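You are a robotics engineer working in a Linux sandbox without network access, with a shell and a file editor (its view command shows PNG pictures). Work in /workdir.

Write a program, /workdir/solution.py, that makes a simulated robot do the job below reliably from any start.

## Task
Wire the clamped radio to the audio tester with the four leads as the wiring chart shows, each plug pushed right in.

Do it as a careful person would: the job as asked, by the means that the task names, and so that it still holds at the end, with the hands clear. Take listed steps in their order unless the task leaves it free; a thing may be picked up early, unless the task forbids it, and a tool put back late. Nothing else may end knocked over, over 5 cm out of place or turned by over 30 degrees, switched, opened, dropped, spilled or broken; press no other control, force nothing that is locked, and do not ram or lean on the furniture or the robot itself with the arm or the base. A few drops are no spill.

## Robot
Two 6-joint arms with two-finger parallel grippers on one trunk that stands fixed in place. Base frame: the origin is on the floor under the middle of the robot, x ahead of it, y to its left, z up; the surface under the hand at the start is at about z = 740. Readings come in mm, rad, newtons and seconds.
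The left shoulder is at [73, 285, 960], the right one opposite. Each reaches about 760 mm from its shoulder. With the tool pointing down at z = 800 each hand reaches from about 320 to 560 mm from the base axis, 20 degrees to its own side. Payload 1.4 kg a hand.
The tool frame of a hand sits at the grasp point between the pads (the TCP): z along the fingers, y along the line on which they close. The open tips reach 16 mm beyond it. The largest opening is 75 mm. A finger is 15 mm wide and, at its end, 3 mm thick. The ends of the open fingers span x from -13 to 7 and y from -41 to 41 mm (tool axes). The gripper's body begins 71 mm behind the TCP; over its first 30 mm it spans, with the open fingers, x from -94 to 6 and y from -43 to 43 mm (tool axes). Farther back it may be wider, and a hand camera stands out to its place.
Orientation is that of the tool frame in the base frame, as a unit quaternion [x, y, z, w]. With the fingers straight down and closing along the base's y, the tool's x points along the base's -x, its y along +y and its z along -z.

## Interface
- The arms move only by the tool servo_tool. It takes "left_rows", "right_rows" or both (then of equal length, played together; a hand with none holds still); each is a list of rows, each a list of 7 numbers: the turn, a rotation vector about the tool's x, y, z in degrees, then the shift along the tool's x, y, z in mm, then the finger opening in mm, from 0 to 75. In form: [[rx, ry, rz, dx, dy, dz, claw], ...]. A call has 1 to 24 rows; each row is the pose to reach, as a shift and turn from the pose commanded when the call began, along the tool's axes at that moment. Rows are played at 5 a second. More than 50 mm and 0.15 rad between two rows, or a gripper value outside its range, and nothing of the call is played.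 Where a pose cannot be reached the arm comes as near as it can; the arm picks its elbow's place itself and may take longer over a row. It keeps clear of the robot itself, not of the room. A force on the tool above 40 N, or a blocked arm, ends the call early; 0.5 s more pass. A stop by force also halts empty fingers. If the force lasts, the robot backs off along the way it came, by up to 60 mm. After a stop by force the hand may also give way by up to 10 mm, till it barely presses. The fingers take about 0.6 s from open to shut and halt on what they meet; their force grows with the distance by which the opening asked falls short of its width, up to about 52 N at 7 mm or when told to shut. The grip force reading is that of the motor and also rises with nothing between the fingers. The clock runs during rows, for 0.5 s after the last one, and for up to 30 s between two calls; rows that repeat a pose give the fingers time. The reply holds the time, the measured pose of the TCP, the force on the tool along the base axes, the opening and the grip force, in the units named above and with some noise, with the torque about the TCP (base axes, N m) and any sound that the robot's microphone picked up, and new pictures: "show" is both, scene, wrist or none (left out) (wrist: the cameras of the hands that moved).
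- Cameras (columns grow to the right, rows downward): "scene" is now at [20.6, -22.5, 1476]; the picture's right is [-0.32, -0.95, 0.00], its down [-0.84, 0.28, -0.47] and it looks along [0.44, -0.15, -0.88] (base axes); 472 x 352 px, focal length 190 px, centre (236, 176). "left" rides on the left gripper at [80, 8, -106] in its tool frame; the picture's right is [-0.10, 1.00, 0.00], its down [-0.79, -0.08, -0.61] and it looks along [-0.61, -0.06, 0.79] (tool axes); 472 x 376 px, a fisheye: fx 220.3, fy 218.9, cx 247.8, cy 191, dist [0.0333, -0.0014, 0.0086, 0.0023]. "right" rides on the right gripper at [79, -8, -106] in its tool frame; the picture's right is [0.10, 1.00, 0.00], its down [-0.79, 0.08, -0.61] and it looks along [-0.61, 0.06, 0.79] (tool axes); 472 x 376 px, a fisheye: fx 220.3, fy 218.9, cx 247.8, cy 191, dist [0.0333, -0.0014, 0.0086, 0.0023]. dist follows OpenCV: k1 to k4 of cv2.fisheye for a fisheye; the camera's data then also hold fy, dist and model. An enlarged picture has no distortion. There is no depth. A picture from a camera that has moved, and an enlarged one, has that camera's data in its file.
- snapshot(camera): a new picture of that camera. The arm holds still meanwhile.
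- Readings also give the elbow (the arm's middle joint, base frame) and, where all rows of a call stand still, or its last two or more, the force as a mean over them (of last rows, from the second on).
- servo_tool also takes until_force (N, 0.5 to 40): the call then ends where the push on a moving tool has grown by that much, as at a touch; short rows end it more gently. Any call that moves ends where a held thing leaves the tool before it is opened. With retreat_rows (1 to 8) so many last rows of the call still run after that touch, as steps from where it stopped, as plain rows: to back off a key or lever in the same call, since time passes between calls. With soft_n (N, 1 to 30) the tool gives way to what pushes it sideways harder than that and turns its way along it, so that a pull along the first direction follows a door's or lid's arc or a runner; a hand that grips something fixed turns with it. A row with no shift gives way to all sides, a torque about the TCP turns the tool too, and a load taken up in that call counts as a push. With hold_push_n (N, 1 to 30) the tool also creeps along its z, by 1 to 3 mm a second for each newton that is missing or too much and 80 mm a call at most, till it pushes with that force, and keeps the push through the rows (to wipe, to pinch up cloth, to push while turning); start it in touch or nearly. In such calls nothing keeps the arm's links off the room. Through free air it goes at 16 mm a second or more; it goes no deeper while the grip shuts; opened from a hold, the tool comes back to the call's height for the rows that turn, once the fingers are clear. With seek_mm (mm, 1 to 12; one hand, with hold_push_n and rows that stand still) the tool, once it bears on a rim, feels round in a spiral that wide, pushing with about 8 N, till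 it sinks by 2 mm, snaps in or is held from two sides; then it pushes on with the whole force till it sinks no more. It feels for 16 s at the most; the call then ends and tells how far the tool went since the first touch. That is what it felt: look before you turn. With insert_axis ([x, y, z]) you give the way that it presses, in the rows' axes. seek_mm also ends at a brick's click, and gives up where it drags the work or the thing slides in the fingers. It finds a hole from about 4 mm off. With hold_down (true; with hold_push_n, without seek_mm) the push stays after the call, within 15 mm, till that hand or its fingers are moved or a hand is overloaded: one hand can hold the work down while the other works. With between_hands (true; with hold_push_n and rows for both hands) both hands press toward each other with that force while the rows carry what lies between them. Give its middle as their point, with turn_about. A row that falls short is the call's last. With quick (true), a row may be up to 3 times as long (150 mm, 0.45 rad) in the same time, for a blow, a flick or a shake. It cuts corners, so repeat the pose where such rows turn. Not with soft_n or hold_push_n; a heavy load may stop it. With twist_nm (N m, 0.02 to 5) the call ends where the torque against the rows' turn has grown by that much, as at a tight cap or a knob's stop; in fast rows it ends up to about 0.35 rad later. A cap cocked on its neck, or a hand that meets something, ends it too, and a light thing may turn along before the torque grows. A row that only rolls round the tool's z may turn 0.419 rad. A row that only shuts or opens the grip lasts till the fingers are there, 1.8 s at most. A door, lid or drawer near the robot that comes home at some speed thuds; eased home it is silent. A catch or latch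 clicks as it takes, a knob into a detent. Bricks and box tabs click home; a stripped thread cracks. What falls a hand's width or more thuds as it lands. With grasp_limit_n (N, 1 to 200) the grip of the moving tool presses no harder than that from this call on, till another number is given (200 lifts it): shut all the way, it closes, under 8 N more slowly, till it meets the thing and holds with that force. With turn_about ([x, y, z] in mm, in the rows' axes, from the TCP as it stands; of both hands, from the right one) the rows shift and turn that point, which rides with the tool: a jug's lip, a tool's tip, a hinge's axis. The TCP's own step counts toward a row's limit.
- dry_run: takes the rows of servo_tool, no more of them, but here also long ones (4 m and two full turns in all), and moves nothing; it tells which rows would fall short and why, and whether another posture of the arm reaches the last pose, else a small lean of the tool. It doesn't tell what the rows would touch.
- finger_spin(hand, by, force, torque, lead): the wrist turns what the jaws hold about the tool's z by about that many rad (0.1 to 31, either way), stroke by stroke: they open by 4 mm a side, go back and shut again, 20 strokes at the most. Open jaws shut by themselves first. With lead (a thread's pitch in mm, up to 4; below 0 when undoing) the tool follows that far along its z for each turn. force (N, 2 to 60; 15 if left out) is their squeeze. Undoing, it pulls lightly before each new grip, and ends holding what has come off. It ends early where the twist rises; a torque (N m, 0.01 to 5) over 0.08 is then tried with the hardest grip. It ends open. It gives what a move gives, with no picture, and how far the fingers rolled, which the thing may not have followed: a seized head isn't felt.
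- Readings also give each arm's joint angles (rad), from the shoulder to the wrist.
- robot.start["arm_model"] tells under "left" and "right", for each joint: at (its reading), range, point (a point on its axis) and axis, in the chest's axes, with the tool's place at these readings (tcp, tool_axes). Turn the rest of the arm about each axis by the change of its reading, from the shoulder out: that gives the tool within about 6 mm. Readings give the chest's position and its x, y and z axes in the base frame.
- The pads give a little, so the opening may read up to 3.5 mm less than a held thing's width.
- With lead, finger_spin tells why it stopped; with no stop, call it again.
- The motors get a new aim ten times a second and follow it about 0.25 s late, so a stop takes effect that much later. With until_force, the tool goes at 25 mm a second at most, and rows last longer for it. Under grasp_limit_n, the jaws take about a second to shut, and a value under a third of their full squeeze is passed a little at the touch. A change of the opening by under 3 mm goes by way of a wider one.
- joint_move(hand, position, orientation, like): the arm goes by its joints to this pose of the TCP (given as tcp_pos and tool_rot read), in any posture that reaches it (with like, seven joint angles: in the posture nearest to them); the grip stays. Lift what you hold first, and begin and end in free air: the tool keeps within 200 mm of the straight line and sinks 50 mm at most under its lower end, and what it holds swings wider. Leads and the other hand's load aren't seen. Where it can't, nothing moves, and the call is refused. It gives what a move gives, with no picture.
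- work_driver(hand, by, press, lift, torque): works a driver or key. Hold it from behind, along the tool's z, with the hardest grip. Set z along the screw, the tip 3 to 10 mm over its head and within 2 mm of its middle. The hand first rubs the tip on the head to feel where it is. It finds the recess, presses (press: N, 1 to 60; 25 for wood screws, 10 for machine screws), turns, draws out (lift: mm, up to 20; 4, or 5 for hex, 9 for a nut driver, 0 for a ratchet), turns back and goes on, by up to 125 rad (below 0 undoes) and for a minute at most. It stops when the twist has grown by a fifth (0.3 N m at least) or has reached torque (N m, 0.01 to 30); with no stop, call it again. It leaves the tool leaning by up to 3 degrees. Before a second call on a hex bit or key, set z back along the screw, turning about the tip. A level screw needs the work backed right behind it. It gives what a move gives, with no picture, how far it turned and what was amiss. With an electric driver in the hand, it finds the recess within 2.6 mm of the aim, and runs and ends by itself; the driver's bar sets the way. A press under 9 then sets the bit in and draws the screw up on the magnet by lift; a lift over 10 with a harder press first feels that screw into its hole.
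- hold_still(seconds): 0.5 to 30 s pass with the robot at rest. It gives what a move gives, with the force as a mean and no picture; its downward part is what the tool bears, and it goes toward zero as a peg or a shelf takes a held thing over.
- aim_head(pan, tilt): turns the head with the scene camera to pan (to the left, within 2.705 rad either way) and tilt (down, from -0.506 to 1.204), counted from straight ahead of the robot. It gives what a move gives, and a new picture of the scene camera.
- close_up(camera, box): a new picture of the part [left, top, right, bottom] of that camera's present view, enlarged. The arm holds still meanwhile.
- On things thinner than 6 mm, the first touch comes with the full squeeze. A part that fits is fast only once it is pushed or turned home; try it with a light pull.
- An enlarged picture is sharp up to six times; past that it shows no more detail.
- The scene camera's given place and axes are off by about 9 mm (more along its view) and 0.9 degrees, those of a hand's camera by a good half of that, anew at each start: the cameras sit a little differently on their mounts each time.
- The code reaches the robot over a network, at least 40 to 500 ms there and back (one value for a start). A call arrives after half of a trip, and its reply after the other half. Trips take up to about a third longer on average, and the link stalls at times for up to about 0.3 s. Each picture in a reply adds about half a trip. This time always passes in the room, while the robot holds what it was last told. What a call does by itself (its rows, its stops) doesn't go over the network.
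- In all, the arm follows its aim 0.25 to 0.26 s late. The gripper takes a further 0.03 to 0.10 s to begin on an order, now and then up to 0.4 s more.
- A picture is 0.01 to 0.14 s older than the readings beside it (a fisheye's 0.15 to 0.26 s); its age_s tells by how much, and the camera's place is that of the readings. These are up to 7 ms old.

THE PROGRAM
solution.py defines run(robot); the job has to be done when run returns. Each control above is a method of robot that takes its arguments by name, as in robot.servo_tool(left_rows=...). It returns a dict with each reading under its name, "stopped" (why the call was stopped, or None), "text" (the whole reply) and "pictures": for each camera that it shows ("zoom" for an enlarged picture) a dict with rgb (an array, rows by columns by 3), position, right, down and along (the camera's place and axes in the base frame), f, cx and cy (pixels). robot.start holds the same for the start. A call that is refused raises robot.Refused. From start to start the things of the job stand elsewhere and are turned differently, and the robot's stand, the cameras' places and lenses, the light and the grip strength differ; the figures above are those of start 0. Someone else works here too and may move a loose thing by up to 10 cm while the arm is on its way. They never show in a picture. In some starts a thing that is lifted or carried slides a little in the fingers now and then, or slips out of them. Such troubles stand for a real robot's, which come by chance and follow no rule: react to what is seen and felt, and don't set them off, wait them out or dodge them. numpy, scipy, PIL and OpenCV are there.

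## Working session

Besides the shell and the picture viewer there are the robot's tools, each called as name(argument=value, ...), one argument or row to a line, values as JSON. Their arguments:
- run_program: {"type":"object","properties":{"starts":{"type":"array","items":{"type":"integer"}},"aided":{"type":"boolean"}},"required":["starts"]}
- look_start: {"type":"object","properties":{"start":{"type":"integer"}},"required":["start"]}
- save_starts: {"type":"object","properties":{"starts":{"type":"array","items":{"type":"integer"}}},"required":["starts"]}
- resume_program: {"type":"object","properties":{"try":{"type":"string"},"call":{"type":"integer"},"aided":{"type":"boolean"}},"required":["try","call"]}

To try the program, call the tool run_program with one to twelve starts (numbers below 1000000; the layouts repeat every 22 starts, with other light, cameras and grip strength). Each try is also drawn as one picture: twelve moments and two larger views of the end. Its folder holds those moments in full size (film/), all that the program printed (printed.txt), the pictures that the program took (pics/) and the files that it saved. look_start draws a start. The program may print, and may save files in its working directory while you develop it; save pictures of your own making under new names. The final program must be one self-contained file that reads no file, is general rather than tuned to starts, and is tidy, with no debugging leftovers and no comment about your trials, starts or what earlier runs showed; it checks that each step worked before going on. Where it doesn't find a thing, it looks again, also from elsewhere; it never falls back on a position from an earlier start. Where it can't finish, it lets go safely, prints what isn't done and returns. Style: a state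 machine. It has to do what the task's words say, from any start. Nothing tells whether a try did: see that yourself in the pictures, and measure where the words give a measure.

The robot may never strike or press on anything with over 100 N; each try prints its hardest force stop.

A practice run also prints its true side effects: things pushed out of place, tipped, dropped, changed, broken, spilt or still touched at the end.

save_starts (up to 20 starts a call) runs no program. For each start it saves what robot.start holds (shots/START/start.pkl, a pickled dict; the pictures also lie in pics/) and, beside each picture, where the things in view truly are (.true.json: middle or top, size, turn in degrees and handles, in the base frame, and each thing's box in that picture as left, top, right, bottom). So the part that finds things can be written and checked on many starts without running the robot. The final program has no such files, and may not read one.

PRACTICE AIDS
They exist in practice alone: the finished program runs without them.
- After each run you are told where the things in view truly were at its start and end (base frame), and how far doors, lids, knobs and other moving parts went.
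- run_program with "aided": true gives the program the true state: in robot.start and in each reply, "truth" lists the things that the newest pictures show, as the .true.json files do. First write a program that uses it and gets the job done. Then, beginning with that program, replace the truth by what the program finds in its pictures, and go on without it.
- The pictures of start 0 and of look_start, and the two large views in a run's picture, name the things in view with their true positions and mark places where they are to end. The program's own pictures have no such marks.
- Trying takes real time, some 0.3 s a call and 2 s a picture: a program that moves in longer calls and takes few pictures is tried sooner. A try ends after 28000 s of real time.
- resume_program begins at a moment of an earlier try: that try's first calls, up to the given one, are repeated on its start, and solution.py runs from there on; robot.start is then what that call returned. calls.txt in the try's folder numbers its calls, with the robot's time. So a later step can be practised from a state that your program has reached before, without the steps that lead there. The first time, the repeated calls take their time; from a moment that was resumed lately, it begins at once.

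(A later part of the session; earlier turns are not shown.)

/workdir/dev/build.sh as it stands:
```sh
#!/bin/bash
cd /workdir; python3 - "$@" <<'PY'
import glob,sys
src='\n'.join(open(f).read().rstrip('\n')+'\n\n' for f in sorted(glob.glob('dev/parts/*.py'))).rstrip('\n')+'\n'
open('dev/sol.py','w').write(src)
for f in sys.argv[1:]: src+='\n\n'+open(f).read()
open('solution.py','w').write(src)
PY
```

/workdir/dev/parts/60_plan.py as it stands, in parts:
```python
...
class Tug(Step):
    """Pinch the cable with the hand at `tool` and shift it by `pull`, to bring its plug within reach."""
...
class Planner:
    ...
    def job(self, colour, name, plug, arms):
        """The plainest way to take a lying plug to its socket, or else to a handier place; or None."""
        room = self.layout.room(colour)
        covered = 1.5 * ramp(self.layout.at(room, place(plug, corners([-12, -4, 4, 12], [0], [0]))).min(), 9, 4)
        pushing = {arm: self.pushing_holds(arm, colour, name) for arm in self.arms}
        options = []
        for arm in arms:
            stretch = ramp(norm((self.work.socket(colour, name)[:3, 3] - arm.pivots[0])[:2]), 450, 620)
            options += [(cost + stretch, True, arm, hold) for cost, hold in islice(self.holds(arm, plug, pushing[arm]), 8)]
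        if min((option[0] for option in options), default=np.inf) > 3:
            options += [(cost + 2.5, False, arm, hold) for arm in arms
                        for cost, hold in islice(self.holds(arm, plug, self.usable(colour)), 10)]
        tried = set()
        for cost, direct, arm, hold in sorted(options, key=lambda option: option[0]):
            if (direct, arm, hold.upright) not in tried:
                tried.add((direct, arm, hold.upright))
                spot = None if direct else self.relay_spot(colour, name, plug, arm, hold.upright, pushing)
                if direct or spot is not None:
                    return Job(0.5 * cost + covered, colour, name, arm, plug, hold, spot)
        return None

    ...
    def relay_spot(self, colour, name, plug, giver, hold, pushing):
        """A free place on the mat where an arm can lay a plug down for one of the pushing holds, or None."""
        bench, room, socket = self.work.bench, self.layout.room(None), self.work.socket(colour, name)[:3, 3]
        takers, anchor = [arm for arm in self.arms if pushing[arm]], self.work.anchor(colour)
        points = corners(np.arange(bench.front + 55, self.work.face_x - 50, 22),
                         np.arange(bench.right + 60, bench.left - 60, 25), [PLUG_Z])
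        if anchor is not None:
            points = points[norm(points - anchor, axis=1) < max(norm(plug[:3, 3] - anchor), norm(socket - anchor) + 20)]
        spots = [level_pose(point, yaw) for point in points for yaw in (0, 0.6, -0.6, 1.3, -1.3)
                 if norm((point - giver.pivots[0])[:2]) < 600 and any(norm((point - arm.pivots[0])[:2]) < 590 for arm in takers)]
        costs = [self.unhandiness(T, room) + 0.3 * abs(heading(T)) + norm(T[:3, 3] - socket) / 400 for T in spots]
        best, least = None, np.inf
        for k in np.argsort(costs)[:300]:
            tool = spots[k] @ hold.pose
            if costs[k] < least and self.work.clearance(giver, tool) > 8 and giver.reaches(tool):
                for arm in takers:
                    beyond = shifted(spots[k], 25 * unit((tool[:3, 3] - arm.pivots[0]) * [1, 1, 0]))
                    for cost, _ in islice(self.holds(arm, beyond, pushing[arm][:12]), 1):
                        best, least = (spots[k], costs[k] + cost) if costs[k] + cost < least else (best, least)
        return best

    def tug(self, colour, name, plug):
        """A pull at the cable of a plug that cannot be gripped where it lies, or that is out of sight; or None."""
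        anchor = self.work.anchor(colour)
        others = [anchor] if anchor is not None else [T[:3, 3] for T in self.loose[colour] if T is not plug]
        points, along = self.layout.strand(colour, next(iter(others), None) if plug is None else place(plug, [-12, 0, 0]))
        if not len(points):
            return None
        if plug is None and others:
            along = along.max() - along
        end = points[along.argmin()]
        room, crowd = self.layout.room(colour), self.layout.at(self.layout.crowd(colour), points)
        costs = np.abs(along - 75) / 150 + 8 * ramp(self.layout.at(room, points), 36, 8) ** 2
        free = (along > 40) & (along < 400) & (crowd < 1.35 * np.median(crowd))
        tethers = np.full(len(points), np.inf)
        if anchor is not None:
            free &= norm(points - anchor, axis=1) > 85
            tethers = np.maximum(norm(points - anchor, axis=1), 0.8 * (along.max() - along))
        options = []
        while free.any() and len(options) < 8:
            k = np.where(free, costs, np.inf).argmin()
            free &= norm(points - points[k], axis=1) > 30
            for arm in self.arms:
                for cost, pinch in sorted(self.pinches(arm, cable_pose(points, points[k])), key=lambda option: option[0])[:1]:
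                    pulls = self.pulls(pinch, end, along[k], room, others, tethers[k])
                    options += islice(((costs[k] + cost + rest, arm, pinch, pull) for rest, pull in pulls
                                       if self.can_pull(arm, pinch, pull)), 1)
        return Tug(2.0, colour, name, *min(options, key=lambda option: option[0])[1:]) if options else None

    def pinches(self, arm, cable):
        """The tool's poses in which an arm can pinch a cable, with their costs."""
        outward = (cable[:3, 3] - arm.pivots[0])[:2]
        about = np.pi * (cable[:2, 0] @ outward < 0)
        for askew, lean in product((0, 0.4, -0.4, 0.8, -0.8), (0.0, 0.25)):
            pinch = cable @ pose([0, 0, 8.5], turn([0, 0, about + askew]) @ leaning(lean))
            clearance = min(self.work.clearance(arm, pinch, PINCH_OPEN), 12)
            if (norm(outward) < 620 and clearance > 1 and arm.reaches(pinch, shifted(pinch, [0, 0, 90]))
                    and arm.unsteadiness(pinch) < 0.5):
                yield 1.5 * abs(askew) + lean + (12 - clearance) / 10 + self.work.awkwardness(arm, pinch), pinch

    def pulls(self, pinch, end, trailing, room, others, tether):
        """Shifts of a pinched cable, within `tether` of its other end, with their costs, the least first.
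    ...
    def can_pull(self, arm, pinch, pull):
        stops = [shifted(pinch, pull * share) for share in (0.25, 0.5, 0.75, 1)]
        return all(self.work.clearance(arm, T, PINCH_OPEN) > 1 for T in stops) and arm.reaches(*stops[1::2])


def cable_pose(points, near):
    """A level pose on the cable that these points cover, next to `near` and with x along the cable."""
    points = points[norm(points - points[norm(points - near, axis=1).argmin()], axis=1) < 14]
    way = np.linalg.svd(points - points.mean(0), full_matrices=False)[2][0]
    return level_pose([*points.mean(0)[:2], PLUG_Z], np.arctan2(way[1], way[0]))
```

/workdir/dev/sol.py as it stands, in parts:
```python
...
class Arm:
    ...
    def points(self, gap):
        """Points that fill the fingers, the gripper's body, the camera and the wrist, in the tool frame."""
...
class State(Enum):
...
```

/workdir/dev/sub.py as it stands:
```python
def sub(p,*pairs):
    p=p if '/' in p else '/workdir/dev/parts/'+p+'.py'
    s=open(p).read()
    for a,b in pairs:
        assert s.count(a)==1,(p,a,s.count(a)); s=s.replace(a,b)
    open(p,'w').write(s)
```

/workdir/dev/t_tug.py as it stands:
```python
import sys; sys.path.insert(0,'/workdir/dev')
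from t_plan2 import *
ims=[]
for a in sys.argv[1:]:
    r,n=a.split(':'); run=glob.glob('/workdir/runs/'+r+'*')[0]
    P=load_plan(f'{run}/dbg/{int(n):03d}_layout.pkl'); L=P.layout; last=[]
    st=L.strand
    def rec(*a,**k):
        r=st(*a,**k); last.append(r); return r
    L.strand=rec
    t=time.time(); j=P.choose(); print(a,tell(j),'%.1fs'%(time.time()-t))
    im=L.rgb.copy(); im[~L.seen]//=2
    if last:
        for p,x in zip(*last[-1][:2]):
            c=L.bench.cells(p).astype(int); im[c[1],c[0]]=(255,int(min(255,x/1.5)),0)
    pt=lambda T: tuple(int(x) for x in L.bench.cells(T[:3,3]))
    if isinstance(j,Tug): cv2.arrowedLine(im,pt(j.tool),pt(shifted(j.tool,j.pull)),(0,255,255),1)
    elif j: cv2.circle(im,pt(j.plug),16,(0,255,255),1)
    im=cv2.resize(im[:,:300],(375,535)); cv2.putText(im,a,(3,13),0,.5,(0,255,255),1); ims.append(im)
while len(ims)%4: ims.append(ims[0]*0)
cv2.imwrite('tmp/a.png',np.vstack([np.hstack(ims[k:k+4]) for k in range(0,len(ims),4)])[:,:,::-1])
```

View /workdir/tmp/a.png

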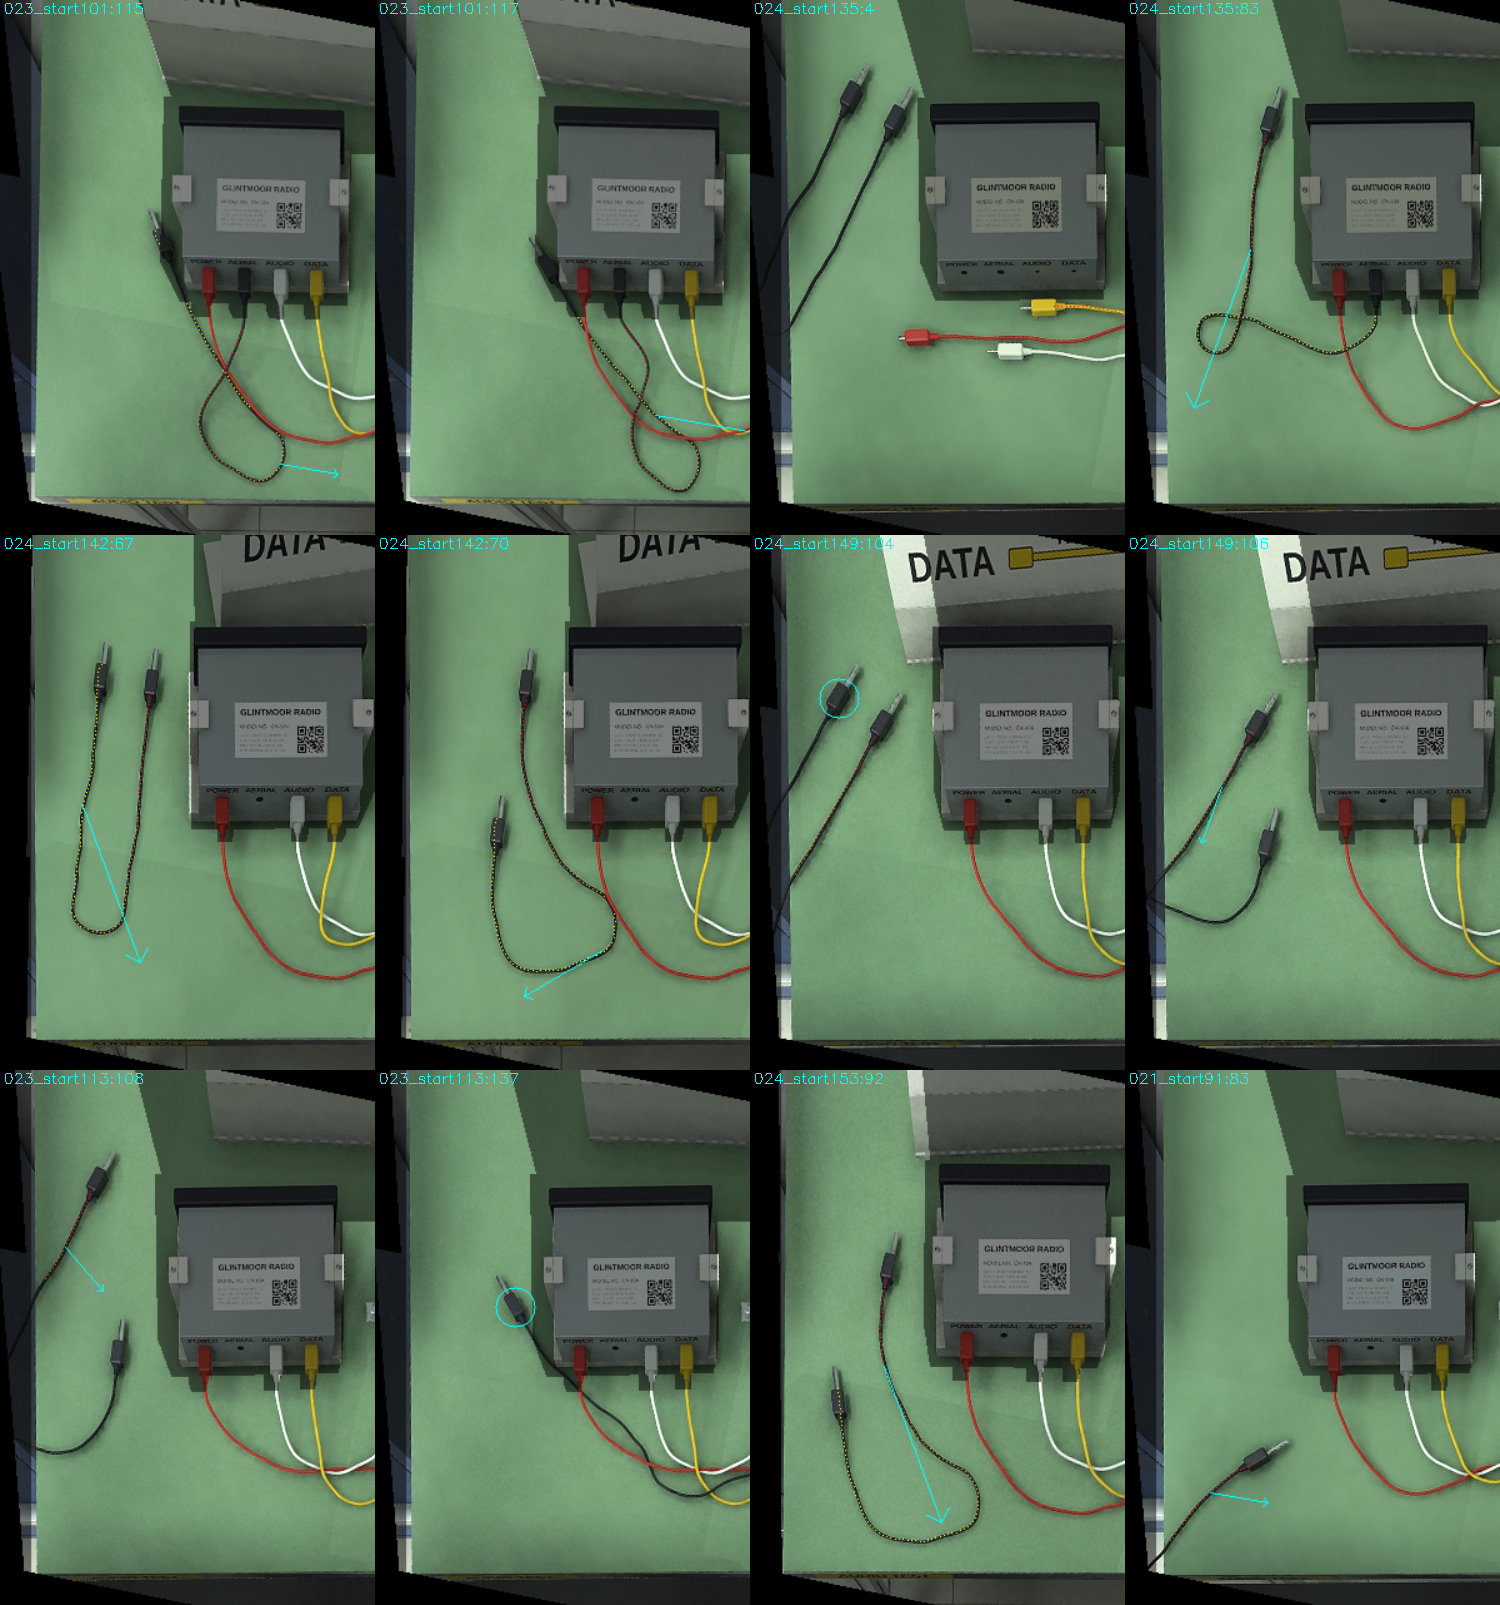

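```bash
cd /workdir && python3 - <<'E'
import sys,re; sys.path.insert(0,'dev')
p='dev/parts/60_plan.py'; s=open(p).read()
a,b=s.index("        options = []\n        while free.any()"),s.index("    def pinches(self")
s=s[:a]+'''        best, least = None, np.inf
        for k in sorted(np.nonzero(free)[0][::2], key=lambda k: costs[k]):
            for arm in self.arms if costs[k] < least else []:
                for cost, pinch in sorted(self.pinches(arm, cable_pose(points, points[k])), key=lambda option: option[0])[:1]:
                    for rest, pull in self.pulls(pinch, end, along[k], room, others, tethers[k]):
                        if costs[k] + cost + rest < least and self.can_pull(arm, pinch, pull):
                            best, least = Tug(2.0, colour, name, arm, pinch, pull), costs[k] + cost + rest
        return best

'''+s[b:]
s=s.replace("free = (along > 40) &","free = (along > 30) &")
open(p,'w').write(s)
E
bash dev/build.sh; python3 dev/t_tug.py 023_start101:{115,117} 024_start135:{4,83} 024_start142:{67,70} 024_start149:{104,106} 023_start113:{108,137} 024_start153:{90,92}
```

```text
023_start101:115 Tug 48.0 black tester left [290.  74.] by [-12. -69.] 1.3s
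023_start101:117 Tug 48.0 black tester left [345.  70.] by [ -35. -197.] 2.6s
024_start135:4 Tug 6.0 yellow radio right [ 396. -363.] by [-150.    0.] 1.9s
024_start135:83 Tug 48.0 black tester left [502. 220.] by [-188.   68.] 1.7s
024_start142:67 Tug 42.0 black radio left [526. 117.] by [-188.  -68.] 8.2s
024_start142:70 Tug 42.0 black radio right [341. -51.] by [-55.  95.] 2.4s
024_start149:104 Tug 42.0 black radio left [553. 244.] by [-188.  -68.] 1.3s
024_start149:106 Tug 42.0 black radio left [486. 211.] by [-66.  24.] 1.1s
023_start113:108 Tug 42.0 black radio left [587. 277.] by [-54. -45.] 0.5s
023_start113:137 Job 47.7 black radio left at [515. 187.] 30 lean 20 roll -21 2.1s
024_start153:90 Tug 42.0 black radio left [555. 185.] by [-188.  -68.] 3.0s
024_start153:92 Tug 42.0 black radio left [485. 108.] by [-188.  -68.] 4.3s
```

View /workdir/tmp/a.png

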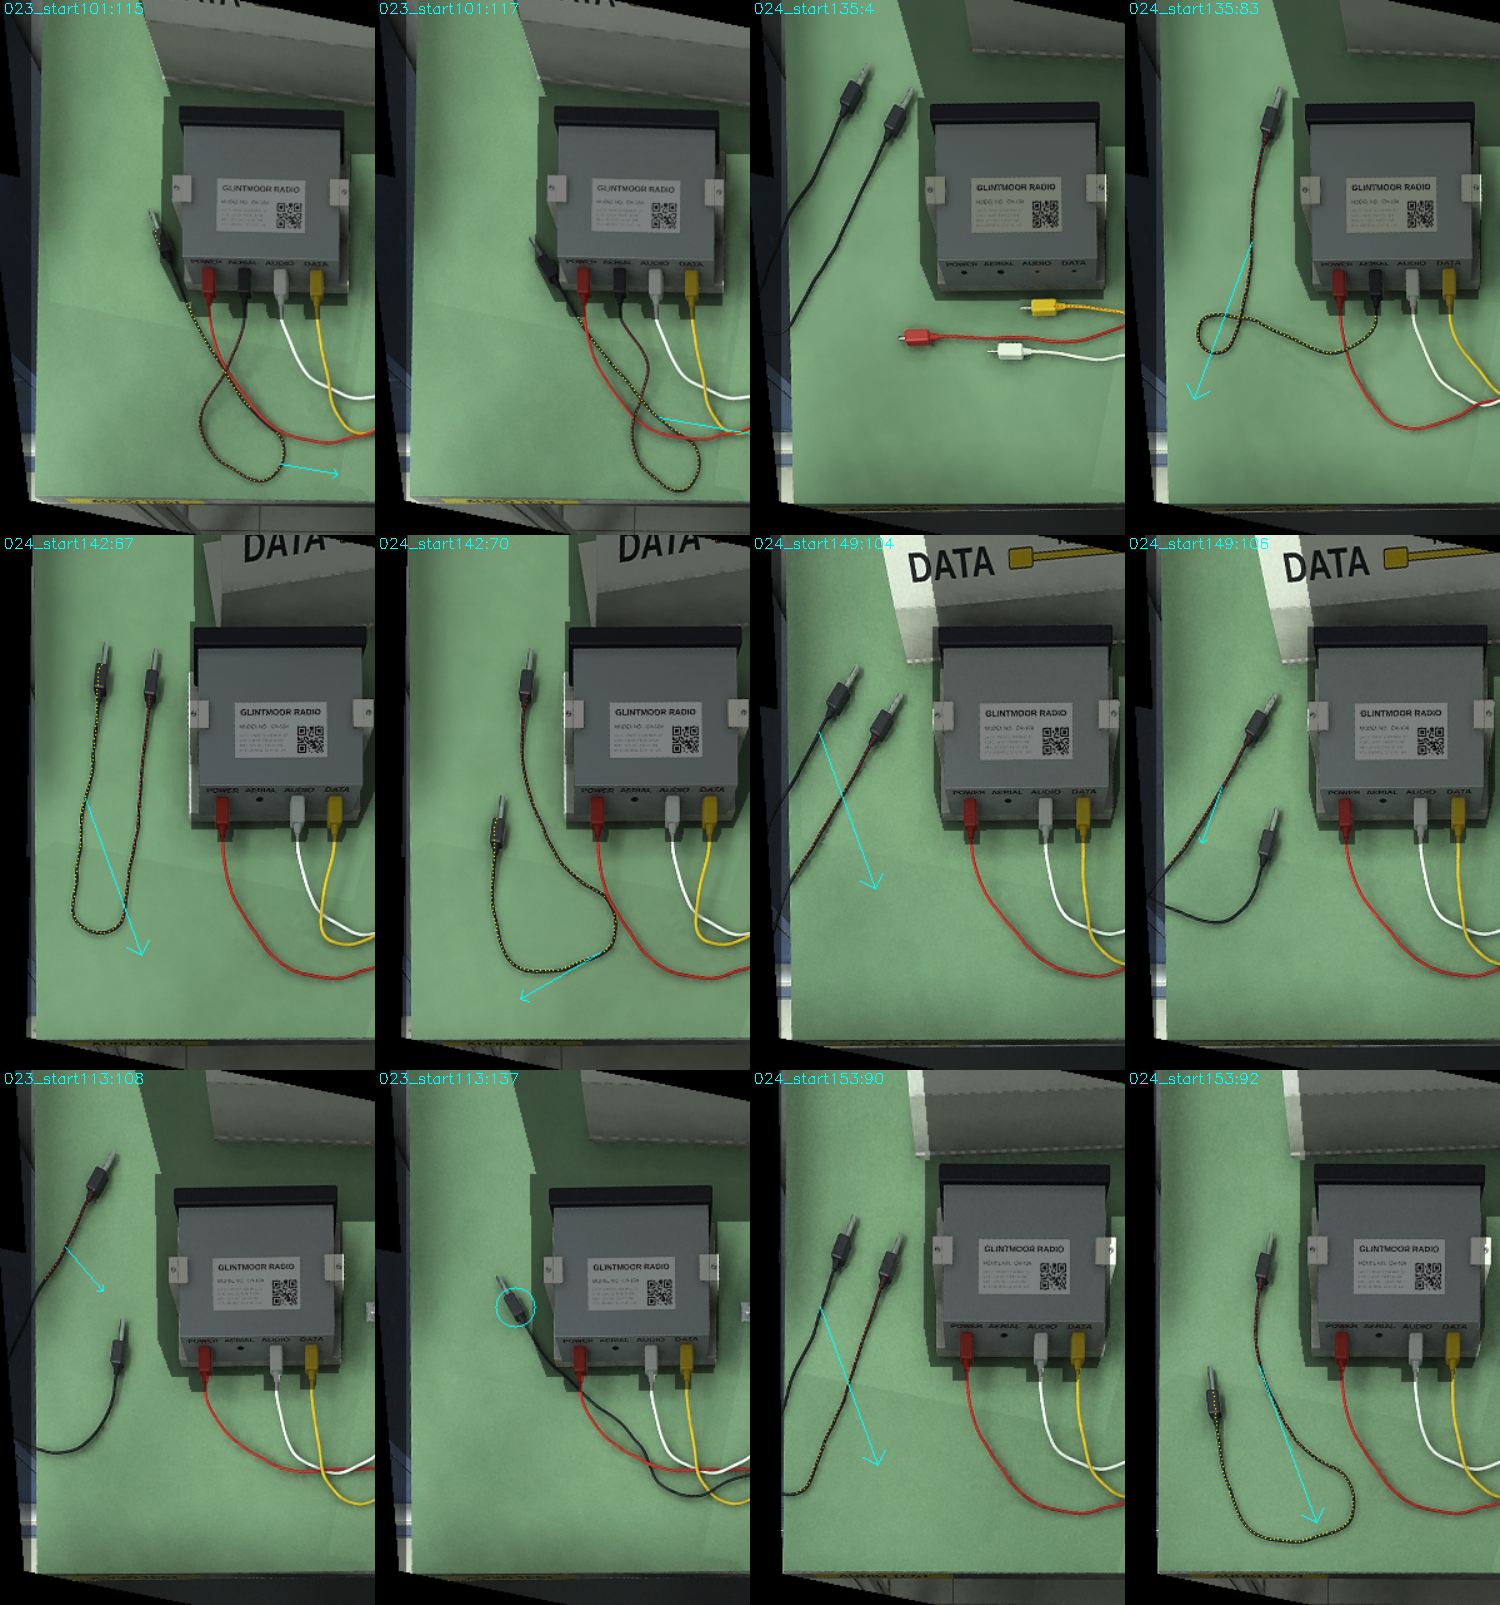

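```bash
cd /workdir && python3 - <<'E'
import sys,re; sys.path.insert(0,'dev')
from sub import sub
sub('60_plan',("if (norm((tail - end)[:2]) > 40 and","if (norm((tail - end)[:2]) > 32 + trailing / 7 and"),
 ("        self.setbacks = []                  # the steps that failed\n","        self.setbacks = []                  # the steps that are not to be repeated: failed ones, and tugs\n"))
sub('70_machine',("""        self.work.failures[self.end] += 1
        return State.CHOOSE

    def find_plug""","""        self.work.failures[self.end] += 1
        self.work.setbacks.append(self.job)
        return State.CHOOSE

    def find_plug"""))
E
bash dev/build.sh; python3 dev/t_tug.py 023_start101:{115,117} 024_start142:{67,70} 024_start149:106 023_start113:108 024_start153:92 023_start105:97;  bash dev/build.sh dev/hook.py; python3 -m pyflakes dev/sol.py 2>/dev/null
```

```text
023_start101:115 Tug 48.0 black tester right [309.  71.] by [  26. -148.] 1.8s
023_start101:117 Tug 48.0 black tester left [345.  70.] by [ -35. -197.] 2.6s
024_start142:67 Tug 42.0 black radio left [526. 117.] by [-188.  -68.] 8.0s
024_start142:70 Tug 42.0 black radio left [438. -15.] by [-84.  71.] 2.2s
024_start149:106 Tug 42.0 black radio left [486. 211.] by [-66.  24.] 1.0s
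023_start113:108 Tug 42.0 black radio left [587. 277.] by [-54. -45.] 0.4s
024_start153:92 Tug 42.0 black radio left [485. 108.] by [-188.  -68.] 3.3s
023_start105:97 Tug 42.0 black radio left [484. 212.] by [-66.  24.] 1.0s
```

run_program(
  starts=[158,160,163,165,168,169,170,172,173,174,167,157],
  aided=true,
)

```text
start 158: the program ran to its end; ended at 502 s after 318 calls; force stops 0; side effects: none; picture: runs/025_start158/film.png
truly, at the start (base frame, mm): black lead middle [526.0, 100.0, 742.0]; black plug middle [671.0, 143.0, 747.0], turned -55.0 degrees; black plug middle [706.0, 94.0, 747.0], turned -55.0 degrees; red lead middle [302.0, -268.0, 743.0]; red plug middle [292.0, -14.0, 747.0], turned 3.0 degrees; red plug middle [314.0, -523.0, 747.0], turned -177.0 degrees; yellow lead middle [327.0, -158.0, 743.0]; yellow plug middle [333.0, 59.0, 747.0], turned -2.0 degrees; yellow plug middle [321.0, -375.0, 747.0], turned 177.0 degrees; white lead middle [413.0, -260.0, 743.0]; white plug middle [420.0, -88.0, 747.0], turned -2.0 degrees; white plug middle [406.0, -432.0, 747.0], turned 178.0 degrees; top tool cabinet drawer middle [557.0, 650.0, 872.0], slid to 0.0 (shut 0.0, open 375.0); second tool cabinet drawer middle [557.0, 650.0, 779.0], slid to 0.0 (shut 0.0, open 375.0)
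truly, at the end (base frame, mm): black lead middle [327.0, -188.0, 774.0]; black plug middle [447.0, -373.0, 786.0], turned -90.0 degrees; black plug middle [447.0, -39.0, 786.0], turned -90.0 degrees; red lead middle [345.0, -168.0, 763.0]; red plug middle [437.0, 3.0, 785.0], turned -90.0 degrees; red plug middle [436.0, -289.0, 785.0], turned -90.0 degrees; yellow lead middle [334.0, -217.0, 767.0]; yellow plug middle [439.0, -123.0, 786.0], turned -90.0 degrees; yellow plug middle [439.0, -331.0, 786.0], turned -90.0 degrees; white lead middle [354.0, -162.0, 769.0]; white plug middle [439.0, -81.0, 786.0], turned -90.0 degrees; white plug middle [439.0, -247.0, 786.0], turned -90.0 degrees
truly, parts that move: top tool cabinet drawer slides from 0 (shut) to 375 (open) mm: 0 at the start, 0 to 0 on the way, 0 at the end; second tool cabinet drawer slides from 0 (shut) to 375 (open) mm: 0 at the start, 0 to 0 on the way, 0 at the end

start 160: the program ran to its end; ended at 476 s after 328 calls; force stops 0; side effects: none; picture: runs/025_start160/film.png
truly, at the start (base frame, mm): black lead middle [397.0, 163.0, 742.0]; black plug middle [549.0, 191.0, 747.0], turned -63.0 degrees; black plug middle [576.0, 138.0, 747.0], turned -63.0 degrees; red lead middle [431.0, -196.0, 743.0]; red plug middle [419.0, 59.0, 747.0], turned 3.0 degrees; red plug middle [444.0, -450.0, 747.0], turned -177.0 degrees; yellow lead middle [361.0, -264.0, 743.0]; yellow plug middle [321.0, -51.0, 747.0], turned 11.0 degrees; yellow plug middle [401.0, -478.0, 747.0], turned -169.0 degrees; white lead middle [350.0, -109.0, 743.0]; white plug middle [315.0, 60.0, 747.0], turned 12.0 degrees; white plug middle [385.0, -277.0, 747.0], turned -168.0 degrees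; top tool cabinet drawer middle [557.0, 700.0, 872.0], slid to 0.0 (shut 0.0, open 375.0); wiring chart middle [736.0, -235.0, 913.0], turned -97.0 degrees; second tool cabinet drawer middle [557.0, 700.0, 779.0], slid to 0.0 (shut 0.0, open 375.0)
truly, at the end (base frame, mm): black lead middle [348.0, -186.0, 770.0]; black plug middle [447.0, 11.0, 786.0], turned -89.0 degrees; black plug middle [447.0, -323.0, 786.0], turned -90.0 degrees; red lead middle [349.0, -105.0, 755.0]; red plug middle [437.0, 53.0, 785.0], turned -90.0 degrees; red plug middle [437.0, -239.0, 786.0], turned -91.0 degrees; yellow lead middle [347.0, -168.0, 760.0]; yellow plug middle [439.0, -73.0, 786.0], turned -90.0 degrees; yellow plug middle [439.0, -281.0, 786.0], turned -90.0 degrees; white lead middle [357.0, -109.0, 763.0]; white plug middle [439.0, -31.0, 786.0], turned -90.0 degrees; white plug middle [439.0, -197.0, 786.0], turned -90.0 degrees
truly, parts that move: top tool cabinet drawer slides from 0 (shut) to 375 (open) mm: 0 at the start, 0 to 0 on the way, 0 at the end; second tool cabinet drawer slides from 0 (shut) to 375 (open) mm: 0 at the start, 0 to 0 on the way, 0 at the end

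start 163: the program ran to its end; ended at 939 s after 684 calls; force stops 0; side effects: none; picture: runs/025_start163/film.png
truly, at the start (base frame, mm): black lead middle [338.0, 168.0, 742.0]; black plug middle [489.0, 263.0, 747.0], turned -68.0 degrees; black plug middle [512.0, 207.0, 747.0], turned -68.0 degrees; red lead middle [273.0, -181.0, 743.0]; red plug middle [291.0, 73.0, 747.0], turned -4.0 degrees; red plug middle [256.0, -435.0, 747.0], turned 176.0 degrees; yellow lead middle [361.0, -219.0, 743.0]; yellow plug middle [350.0, -3.0, 747.0], turned 3.0 degrees; yellow plug middle [371.0, -436.0, 747.0], turned -177.0 degrees; white lead middle [412.0, -75.0, 743.0]; white plug middle [426.0, 96.0, 747.0], turned -5.0 degrees; white plug middle [397.0, -246.0, 747.0], turned 175.0 degrees; wiring chart middle [727.0, -194.0, 913.0], turned -91.0 degrees
truly, at the end (base frame, mm): black lead middle [314.0, -80.0, 774.0]; black plug middle [447.0, -273.0, 786.0], turned -90.0 degrees; black plug middle [447.0, 61.0, 786.0], turned 29.0 degrees; red lead middle [335.0, -60.0, 757.0]; red plug middle [436.0, 103.0, 785.0], turned -90.0 degrees; red plug middle [436.0, -189.0, 786.0], turned -90.0 degrees; yellow lead middle [339.0, -120.0, 759.0]; yellow plug middle [438.0, -23.0, 786.0], turned -90.0 degrees; yellow plug middle [439.0, -231.0, 786.0], turned -90.0 degrees; white lead middle [356.0, -58.0, 765.0]; white plug middle [439.0, 19.0, 786.0], turned -90.0 degrees; white plug middle [439.0, -147.0, 786.0], turned -90.0 degrees
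CARRY: the panel is not recognised
CARRY: the panel is not recognised
CARRY: the plug is not seen in the fingers
CARRY: the panel is not recognised
CARRY: the plug sits too far back in the fingers
TUG: no cable is between the fingers
GRASP: the fingers did not shut on the plug alone
GRASP: the fingers did not shut on the plug alone
CARRY: the panel is not recognised

start 165: the program ran to its end; ended at 644 s after 414 calls; force stops 1, the hardest at 40 N; side effects: none; picture: runs/025_start165/film.png
truly, at the start (base frame, mm): black lead middle [562.0, 55.0, 742.0]; red lead middle [355.0, -281.0, 743.0]; red plug middle [309.0, -30.0, 747.0], turned 10.0 degrees; red plug middle [400.0, -532.0, 747.0], turned -170.0 degrees; yellow lead middle [454.0, -290.0, 743.0]; yellow plug middle [464.0, -74.0, 747.0], turned -3.0 degrees; yellow plug middle [444.0, -507.0, 747.0], turned 177.0 degrees; white lead middle [418.0, -264.0, 743.0]; white plug middle [425.0, -92.0, 747.0], turned -2.0 degrees; white plug middle [411.0, -436.0, 747.0], turned 178.0 degrees; top tool cabinet drawer middle [607.0, 600.0, 872.0], slid to 0.0 (shut 0.0, open 375.0); second tool cabinet drawer middle [607.0, 600.0, 779.0], slid to 0.0 (shut 0.0, open 375.0)
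truly, at the end (base frame, mm): black lead middle [381.0, -249.0, 771.0]; black plug middle [497.0, -423.0, 786.0], turned -90.0 degrees; red lead middle [374.0, -191.0, 758.0]; red plug middle [486.0, -47.0, 785.0], turned -90.0 degrees; red plug middle [486.0, -339.0, 785.0], turned -90.0 degrees; yellow lead middle [386.0, -274.0, 759.0]; yellow plug middle [488.0, -173.0, 786.0], turned -90.0 degrees; yellow plug middle [489.0, -381.0, 786.0], turned -90.0 degrees; white lead middle [405.0, -211.0, 767.0]; white plug middle [489.0, -131.0, 786.0], turned -90.0 degrees; white plug middle [489.0, -297.0, 786.0], turned -91.0 degrees
truly, parts that move: top tool cabinet drawer slides from 0 (shut) to 375 (open) mm: 0 at the start, 0 to 0 on the way, 0 at the end; second tool cabinet drawer slides from 0 (shut) to 375 (open) mm: 0 at the start, 0 to 0 on the way, 0 at the end
TUG: no cable is between the fingers
GRASP: stopped in row 2 (right hand): the force on the tool passed its limit at 40 N (the readings are from after the stop); the commanded pose is now the measured one

start 168: the program ran to its end; ended at 662 s after 459 calls; force stops 0; side effects: none; picture: runs/025_start168/film.png
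truly, at the start (base frame, mm): black lead middle [537.0, 188.0, 742.0]; black plug middle [681.0, 160.0, 747.0], turned -83.0 degrees; red lead middle [290.0, -167.0, 743.0]; red plug middle [271.0, 86.0, 747.0], turned 4.0 degrees; red plug middle [308.0, -419.0, 747.0], turned -175.0 degrees; yellow lead middle [319.0, -56.0, 743.0]; yellow plug middle [364.0, 155.0, 747.0], turned -13.0 degrees; yellow plug middle [268.0, -265.0, 747.0], turned 169.0 degrees; white lead middle [416.0, -22.0, 743.0]; white plug middle [414.0, 150.0, 747.0], turned 1.0 degrees; white plug middle [418.0, -194.0, 747.0], turned -179.0 degrees; wiring chart middle [703.0, -184.0, 913.0], turned -96.0 degrees; top tool cabinet drawer middle [557.0, 750.0, 872.0], slid to 0.0 (shut 0.0, open 375.0)
truly, at the end (base frame, mm): black lead middle [342.0, -100.0, 774.0]; black plug middle [447.0, 61.0, 786.0], turned -90.0 degrees; black plug middle [447.0, -273.0, 786.0], turned -90.0 degrees; red lead middle [340.0, -60.0, 760.0]; red plug middle [436.0, 103.0, 785.0], turned -90.0 degrees; red plug middle [437.0, -189.0, 786.0], turned -90.0 degrees; yellow lead middle [336.0, -115.0, 761.0]; yellow plug middle [439.0, -23.0, 786.0], turned -90.0 degrees; yellow plug middle [439.0, -231.0, 786.0], turned -90.0 degrees; white lead middle [356.0, -62.0, 763.0]; white plug middle [439.0, 19.0, 786.0], turned -90.0 degrees; white plug middle [439.0, -147.0, 785.0], turned -90.0 degrees
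truly, parts that move: top tool cabinet drawer slides from 0 (shut) to 375 (open) mm: 0 at the start, 0 to 0 on the way, 0 at the end

start 169: the program ran to its end; ended at 583 s after 325 calls; force stops 0; side effects: none; picture: runs/025_start169/film.png
truly, at the start (base frame, mm): black lead middle [453.0, 332.0, 725.0]; black plug middle [621.0, 282.0, 748.0], turned -117.0 degrees; black plug middle [593.0, 228.0, 747.0], turned -117.0 degrees; red lead middle [397.0, -93.0, 743.0]; red plug middle [390.0, 161.0, 747.0], turned 2.0 degrees; red plug middle [405.0, -348.0, 747.0], turned -178.0 degrees; yellow lead middle [271.0, -192.0, 743.0]; yellow plug middle [314.0, 21.0, 747.0], turned -11.0 degrees; yellow plug middle [228.0, -405.0, 747.0], turned 169.0 degrees; white lead middle [319.0, -128.0, 743.0]; white plug middle [358.0, 39.0, 747.0], turned -17.0 degrees; white plug middle [302.0, -299.0, 747.0], turned 180.0 degrees; wiring chart middle [697.0, -206.0, 913.0], turned -103.0 degrees
truly, at the end (base frame, mm): black lead middle [400.0, 245.0, 749.0]; black plug middle [621.0, 282.0, 747.0], turned -118.0 degrees; black plug middle [447.0, 61.0, 786.0], turned -90.0 degrees; red lead middle [329.0, -26.0, 758.0]; red plug middle [436.0, 103.0, 785.0], turned -90.0 degrees; red plug middle [436.0, -189.0, 785.0], turned -90.0 degrees; yellow lead middle [335.0, -123.0, 760.0]; yellow plug middle [438.0, -23.0, 786.0], turned -90.0 degrees; yellow plug middle [439.0, -231.0, 786.0], turned -90.0 degrees; white lead middle [356.0, -69.0, 764.0]; white plug middle [439.0, 19.0, 785.0], turned -90.0 degrees; white plug middle [439.0, -147.0, 786.0], turned -90.0 degrees
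Looking again did not help.
Not done: the black lead is not in the tester.

start 170: the program ran to its end; ended at 29 s after 28 calls; force stops 0; side effects: none; picture: runs/025_start170/film.png
truly, at the start (base frame, mm): black lead middle [500.0, 170.0, 742.0]; black plug middle [676.0, 146.0, 747.0], turned -107.0 degrees; black plug middle [658.0, 89.0, 747.0], turned -107.0 degrees; red lead middle [355.0, -212.0, 743.0]; red plug middle [349.0, 33.0, 747.0], turned 22.0 degrees; red plug middle [324.0, -463.0, 747.0], turned -177.0 degrees; yellow lead middle [382.0, -253.0, 744.0]; yellow plug middle [306.0, -55.0, 747.0], turned 20.0 degrees; yellow plug middle [405.0, -459.0, 747.0], turned -174.0 degrees; white lead middle [455.0, -296.0, 743.0]; white plug middle [427.0, -127.0, 747.0], turned 9.0 degrees; white plug middle [483.0, -466.0, 747.0], turned -171.0 degrees; top tool cabinet drawer middle [607.0, 650.0, 872.0], slid to 0.0 (shut 0.0, open 375.0)
truly, at the end (base frame, mm): black lead middle [500.0, 170.0, 742.0]; black plug middle [676.0, 146.0, 747.0], turned -107.0 degrees; black plug middle [658.0, 89.0, 747.0], turned -107.0 degrees; red lead middle [355.0, -212.0, 743.0]; red plug middle [349.0, 33.0, 747.0], turned 22.0 degrees; red plug middle [324.0, -463.0, 747.0], turned -177.0 degrees; yellow lead middle [382.0, -253.0, 744.0]; yellow plug middle [306.0, -55.0, 747.0], turned 20.0 degrees; yellow plug middle [405.0, -459.0, 747.0], turned -174.0 degrees; white lead middle [455.0, -296.0, 743.0]; white plug middle [427.0, -127.0, 747.0], turned 9.0 degrees; white plug middle [483.0, -466.0, 747.0], turned -171.0 degrees
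truly, parts that move: top tool cabinet drawer slides from 0 (shut) to 375 (open) mm: 0 at the start, 0 to 0 on the way, 0 at the end
SURVEY: the radio and the tester are not both seen
SURVEY: the radio and the tester are not both seen
SURVEY: the radio and the tester are not both seen
SURVEY: the radio and the tester are not both seen
SURVEY: the radio and the tester are not both seen
SURVEY: the radio and the tester are not both seen
SURVEY: the radio and the tester are not both seen
SURVEY: the radio and the tester are not both seen
SURVEY: the radio and the tester are not both seen
SURVEY: the radio and the tester are not both seen
SURVEY: the radio and the tester are not both seen
SURVEY: the radio and the tester are not both seen
SURVEY: the radio and the tester are not both seen
Looking again did not help.
Not done: the red lead is not in the radio.
Not done: the red lead is not in the tester.
Not done: the yellow lead is not in the radio.
Not done: the yellow lead is not in the tester.
Not done: the white lead is not in the radio.
Not done: the white lead is not in the tester.
Not done: the black lead is not in the radio.
Not done: the black lead is not in the tester.

start 172: the program ran to its end; ended at 389 s after 275 calls; force stops 0; side effects: none; picture: runs/025_start172/film.png
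truly, at the start (base frame, mm): black lead middle [312.0, 15.0, 742.0]; black plug middle [480.0, 74.0, 747.0], turned -80.0 degrees; black plug middle [490.0, 15.0, 747.0], turned -80.0 degrees; red lead middle [298.0, -233.0, 743.0]; red plug middle [282.0, 21.0, 747.0], turned 4.0 degrees; red plug middle [314.0, -488.0, 747.0], turned -176.0 degrees; yellow lead middle [386.0, -280.0, 743.0]; yellow plug middle [373.0, -63.0, 747.0], turned 4.0 degrees; yellow plug middle [400.0, -497.0, 747.0], turned -176.0 degrees; white lead middle [438.0, -232.0, 743.0]; white plug middle [413.0, -61.0, 747.0], turned 8.0 degrees; white plug middle [463.0, -402.0, 747.0], turned -172.0 degrees; top tool cabinet drawer middle [607.0, 600.0, 872.0], slid to 0.0 (shut 0.0, open 375.0); second tool cabinet drawer middle [607.0, 600.0, 779.0], slid to 0.0 (shut 0.0, open 375.0)
truly, at the end (base frame, mm): black lead middle [377.0, -256.0, 763.0]; black plug middle [497.0, -89.0, 786.0], turned -90.0 degrees; black plug middle [497.0, -423.0, 786.0], turned -90.0 degrees; red lead middle [373.0, -192.0, 758.0]; red plug middle [487.0, -47.0, 786.0], turned -90.0 degrees; red plug middle [486.0, -339.0, 785.0], turned -90.0 degrees; yellow lead middle [385.0, -273.0, 759.0]; yellow plug middle [488.0, -173.0, 785.0], turned -91.0 degrees; yellow plug middle [489.0, -381.0, 786.0], turned -90.0 degrees; white lead middle [405.0, -210.0, 765.0]; white plug middle [489.0, -131.0, 785.0], turned -90.0 degrees; white plug middle [489.0, -297.0, 786.0], turned -90.0 degrees
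truly, parts that move: top tool cabinet drawer slides from 0 (shut) to 375 (open) mm: 0 at the start, 0 to 0 on the way, 0 at the end; second tool cabinet drawer slides from 0 (shut) to 375 (open) mm: 0 at the start, 0 to 0 on the way, 0 at the end

start 173: the program ran to its end; ended at 687 s after 411 calls; force stops 1, the hardest at 40 N; side effects: none; picture: runs/025_start173/film.png
truly, at the start (base frame, mm): black lead middle [342.0, 251.0, 739.0]; black plug middle [511.0, 197.0, 747.0], turned -117.0 degrees; black plug middle [484.0, 144.0, 747.0], turned -117.0 degrees; red lead middle [467.0, -223.0, 743.0]; red plug middle [479.0, 31.0, 747.0], turned -3.0 degrees; red plug middle [455.0, -478.0, 747.0], turned 177.0 degrees; yellow lead middle [355.0, -125.0, 743.0]; yellow plug middle [320.0, 90.0, 747.0], turned 9.0 degrees; yellow plug middle [390.0, -339.0, 747.0], turned -171.0 degrees; white lead middle [402.0, -263.0, 743.0]; white plug middle [400.0, -91.0, 747.0], turned 1.0 degrees; white plug middle [403.0, -435.0, 747.0], turned -179.0 degrees; top tool cabinet drawer middle [607.0, 700.0, 872.0], slid to 0.0 (shut 0.0, open 375.0)
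truly, at the end (base frame, mm): black lead middle [378.0, -152.0, 767.0]; black plug middle [497.0, 11.0, 786.0], turned -90.0 degrees; black plug middle [497.0, -323.0, 786.0], turned 81.0 degrees; red lead middle [382.0, -79.0, 756.0]; red plug middle [486.0, 53.0, 785.0], turned -90.0 degrees; red plug middle [486.0, -239.0, 785.0], turned -91.0 degrees; yellow lead middle [385.0, -170.0, 760.0]; yellow plug middle [488.0, -73.0, 786.0], turned -90.0 degrees; yellow plug middle [489.0, -281.0, 786.0], turned -90.0 degrees; white lead middle [406.0, -112.0, 763.0]; white plug middle [489.0, -31.0, 786.0], turned -90.0 degrees; white plug middle [489.0, -197.0, 786.0], turned -91.0 degrees
truly, parts that move: top tool cabinet drawer slides from 0 (shut) to 375 (open) mm: 0 at the start, 0 to 0 on the way, 0 at the end
PUSH: stopped in row 10 (right hand): the force on the tool passed its limit at 40 N (the readings are from after the stop); the commanded pose is now the measured one
BACK_OFF: the plug does not go in

start 174: the program ran to its end; ended at 707 s after 383 calls; force stops 0; side effects: none; picture: runs/025_start174/film.png
truly, at the start (base frame, mm): black lead middle [366.0, 297.0, 741.0]; black plug middle [535.0, 240.0, 747.0], turned -118.0 degrees; black plug middle [506.0, 187.0, 747.0], turned -118.0 degrees; red lead middle [422.0, -190.0, 744.0]; red plug middle [470.0, 56.0, 747.0], turned -5.0 degrees; red plug middle [381.0, -439.0, 747.0], turned 169.0 degrees; yellow lead middle [400.0, -134.0, 743.0]; yellow plug middle [380.0, 82.0, 747.0], turned 5.0 degrees; yellow plug middle [419.0, -350.0, 748.0], turned -175.0 degrees; white lead middle [438.0, -74.0, 743.0]; white plug middle [431.0, 95.0, 747.0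], turned -5.0 degrees; white plug middle [449.0, -244.0, 747.0], turned 176.0 degrees
truly, at the end (base frame, mm): black lead middle [375.0, -111.0, 760.0]; black plug middle [496.0, -273.0, 786.0], turned -90.0 degrees; black plug middle [497.0, 61.0, 786.0], turned -90.0 degrees; red lead middle [378.0, -53.0, 756.0]; red plug middle [486.0, 103.0, 785.0], turned -90.0 degrees; red plug middle [486.0, -189.0, 785.0], turned -90.0 degrees; yellow lead middle [387.0, -120.0, 759.0]; yellow plug middle [489.0, -23.0, 786.0], turned -90.0 degrees; yellow plug middle [488.0, -231.0, 786.0], turned -90.0 degrees; white lead middle [408.0, -65.0, 761.0]; white plug middle [488.0, 19.0, 786.0], turned -90.0 degrees; white plug middle [489.0, -147.0, 786.0], turned -90.0 degrees

start 167: the program ran to its end; ended at 670 s after 372 calls; force stops 0; side effects: none; picture: runs/025_start167/film.png
truly, at the start (base frame, mm): black lead middle [449.0, 306.0, 742.0]; black plug middle [626.0, 284.0, 747.0], turned -107.0 degrees; black plug middle [608.0, 227.0, 747.0], turned -107.0 degrees; red lead middle [314.0, -44.0, 743.0]; red plug middle [318.0, 211.0, 747.0], turned -1.0 degrees; red plug middle [309.0, -299.0, 747.0], turned 179.0 degrees; yellow lead middle [433.0, -128.0, 743.0]; yellow plug middle [385.0, 83.0, 747.0], turned 13.0 degrees; yellow plug middle [481.0, -340.0, 747.0], turned -167.0 degrees; white lead middle [455.0, -53.0, 743.0]; white plug middle [465.0, 119.0, 747.0], turned -3.0 degrees; white plug middle [445.0, -225.0, 748.0], turned 176.0 degrees
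truly, at the end (base frame, mm): black lead middle [376.0, -54.0, 766.0]; black plug middle [496.0, 111.0, 786.0], turned -90.0 degrees; black plug middle [497.0, -223.0, 786.0], turned 20.0 degrees; red lead middle [374.0, 8.0, 758.0]; red plug middle [486.0, 153.0, 785.0], turned -90.0 degrees; red plug middle [486.0, -139.0, 785.0], turned -90.0 degrees; yellow lead middle [388.0, -65.0, 761.0]; yellow plug middle [488.0, 27.0, 786.0], turned -89.0 degrees; yellow plug middle [489.0, -181.0, 786.0], turned -90.0 degrees; white lead middle [407.0, -24.0, 765.0]; white plug middle [489.0, 69.0, 786.0], turned -89.0 degrees; white plug middle [489.0, -97.0, 786.0], turned -90.0 degrees

start 157: the program ran to its end; ended at 648 s after 415 calls; force stops 0; side effects: none; picture: runs/025_start157/film.png
truly, at the start (base frame, mm): black lead middle [527.0, 297.0, 740.0]; black plug middle [695.0, 237.0, 747.0], turned -119.0 degrees; black plug middle [666.0, 185.0, 747.0], turned -119.0 degrees; red lead middle [414.0, -85.0, 743.0]; red plug middle [397.0, 166.0, 747.0], turned 2.0 degrees; red plug middle [419.0, -335.0, 747.0], turned 176.0 degrees; yellow lead middle [412.0, -199.0, 744.0]; yellow plug middle [432.0, 15.0, 747.0], turned 2.0 degrees; yellow plug middle [395.0, -415.0, 747.0], turned 175.0 degrees; white lead middle [376.0, -115.0, 743.0]; white plug middle [379.0, 57.0, 747.0], turned -1.0 degrees; white plug middle [373.0, -287.0, 747.0], turned 179.0 degrees; top tool cabinet drawer middle [557.0, 750.0, 872.0], slid to 0.0 (shut 0.0, open 375.0)
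truly, at the end (base frame, mm): black lead middle [326.0, -105.0, 762.0]; black plug middle [447.0, 61.0, 786.0], turned -90.0 degrees; black plug middle [447.0, -273.0, 786.0], turned -173.0 degrees; red lead middle [332.0, -34.0, 755.0]; red plug middle [436.0, 103.0, 785.0], turned -90.0 degrees; red plug middle [436.0, -189.0, 785.0], turned -90.0 degrees; yellow lead middle [344.0, -135.0, 772.0]; yellow plug middle [439.0, -23.0, 786.0], turned -90.0 degrees; yellow plug middle [438.0, -231.0, 786.0], turned 32.0 degrees; white lead middle [357.0, -68.0, 762.0]; white plug middle [439.0, 19.0, 786.0], turned -90.0 degrees; white plug middle [439.0, -147.0, 786.0], turned -90.0 degrees
truly, parts that move: top tool cabinet drawer slides from 0 (shut) to 375 (open) mm: 0 at the start, 0 to 0 on the way, 0 at the end
TUG: the cable is not seen
```

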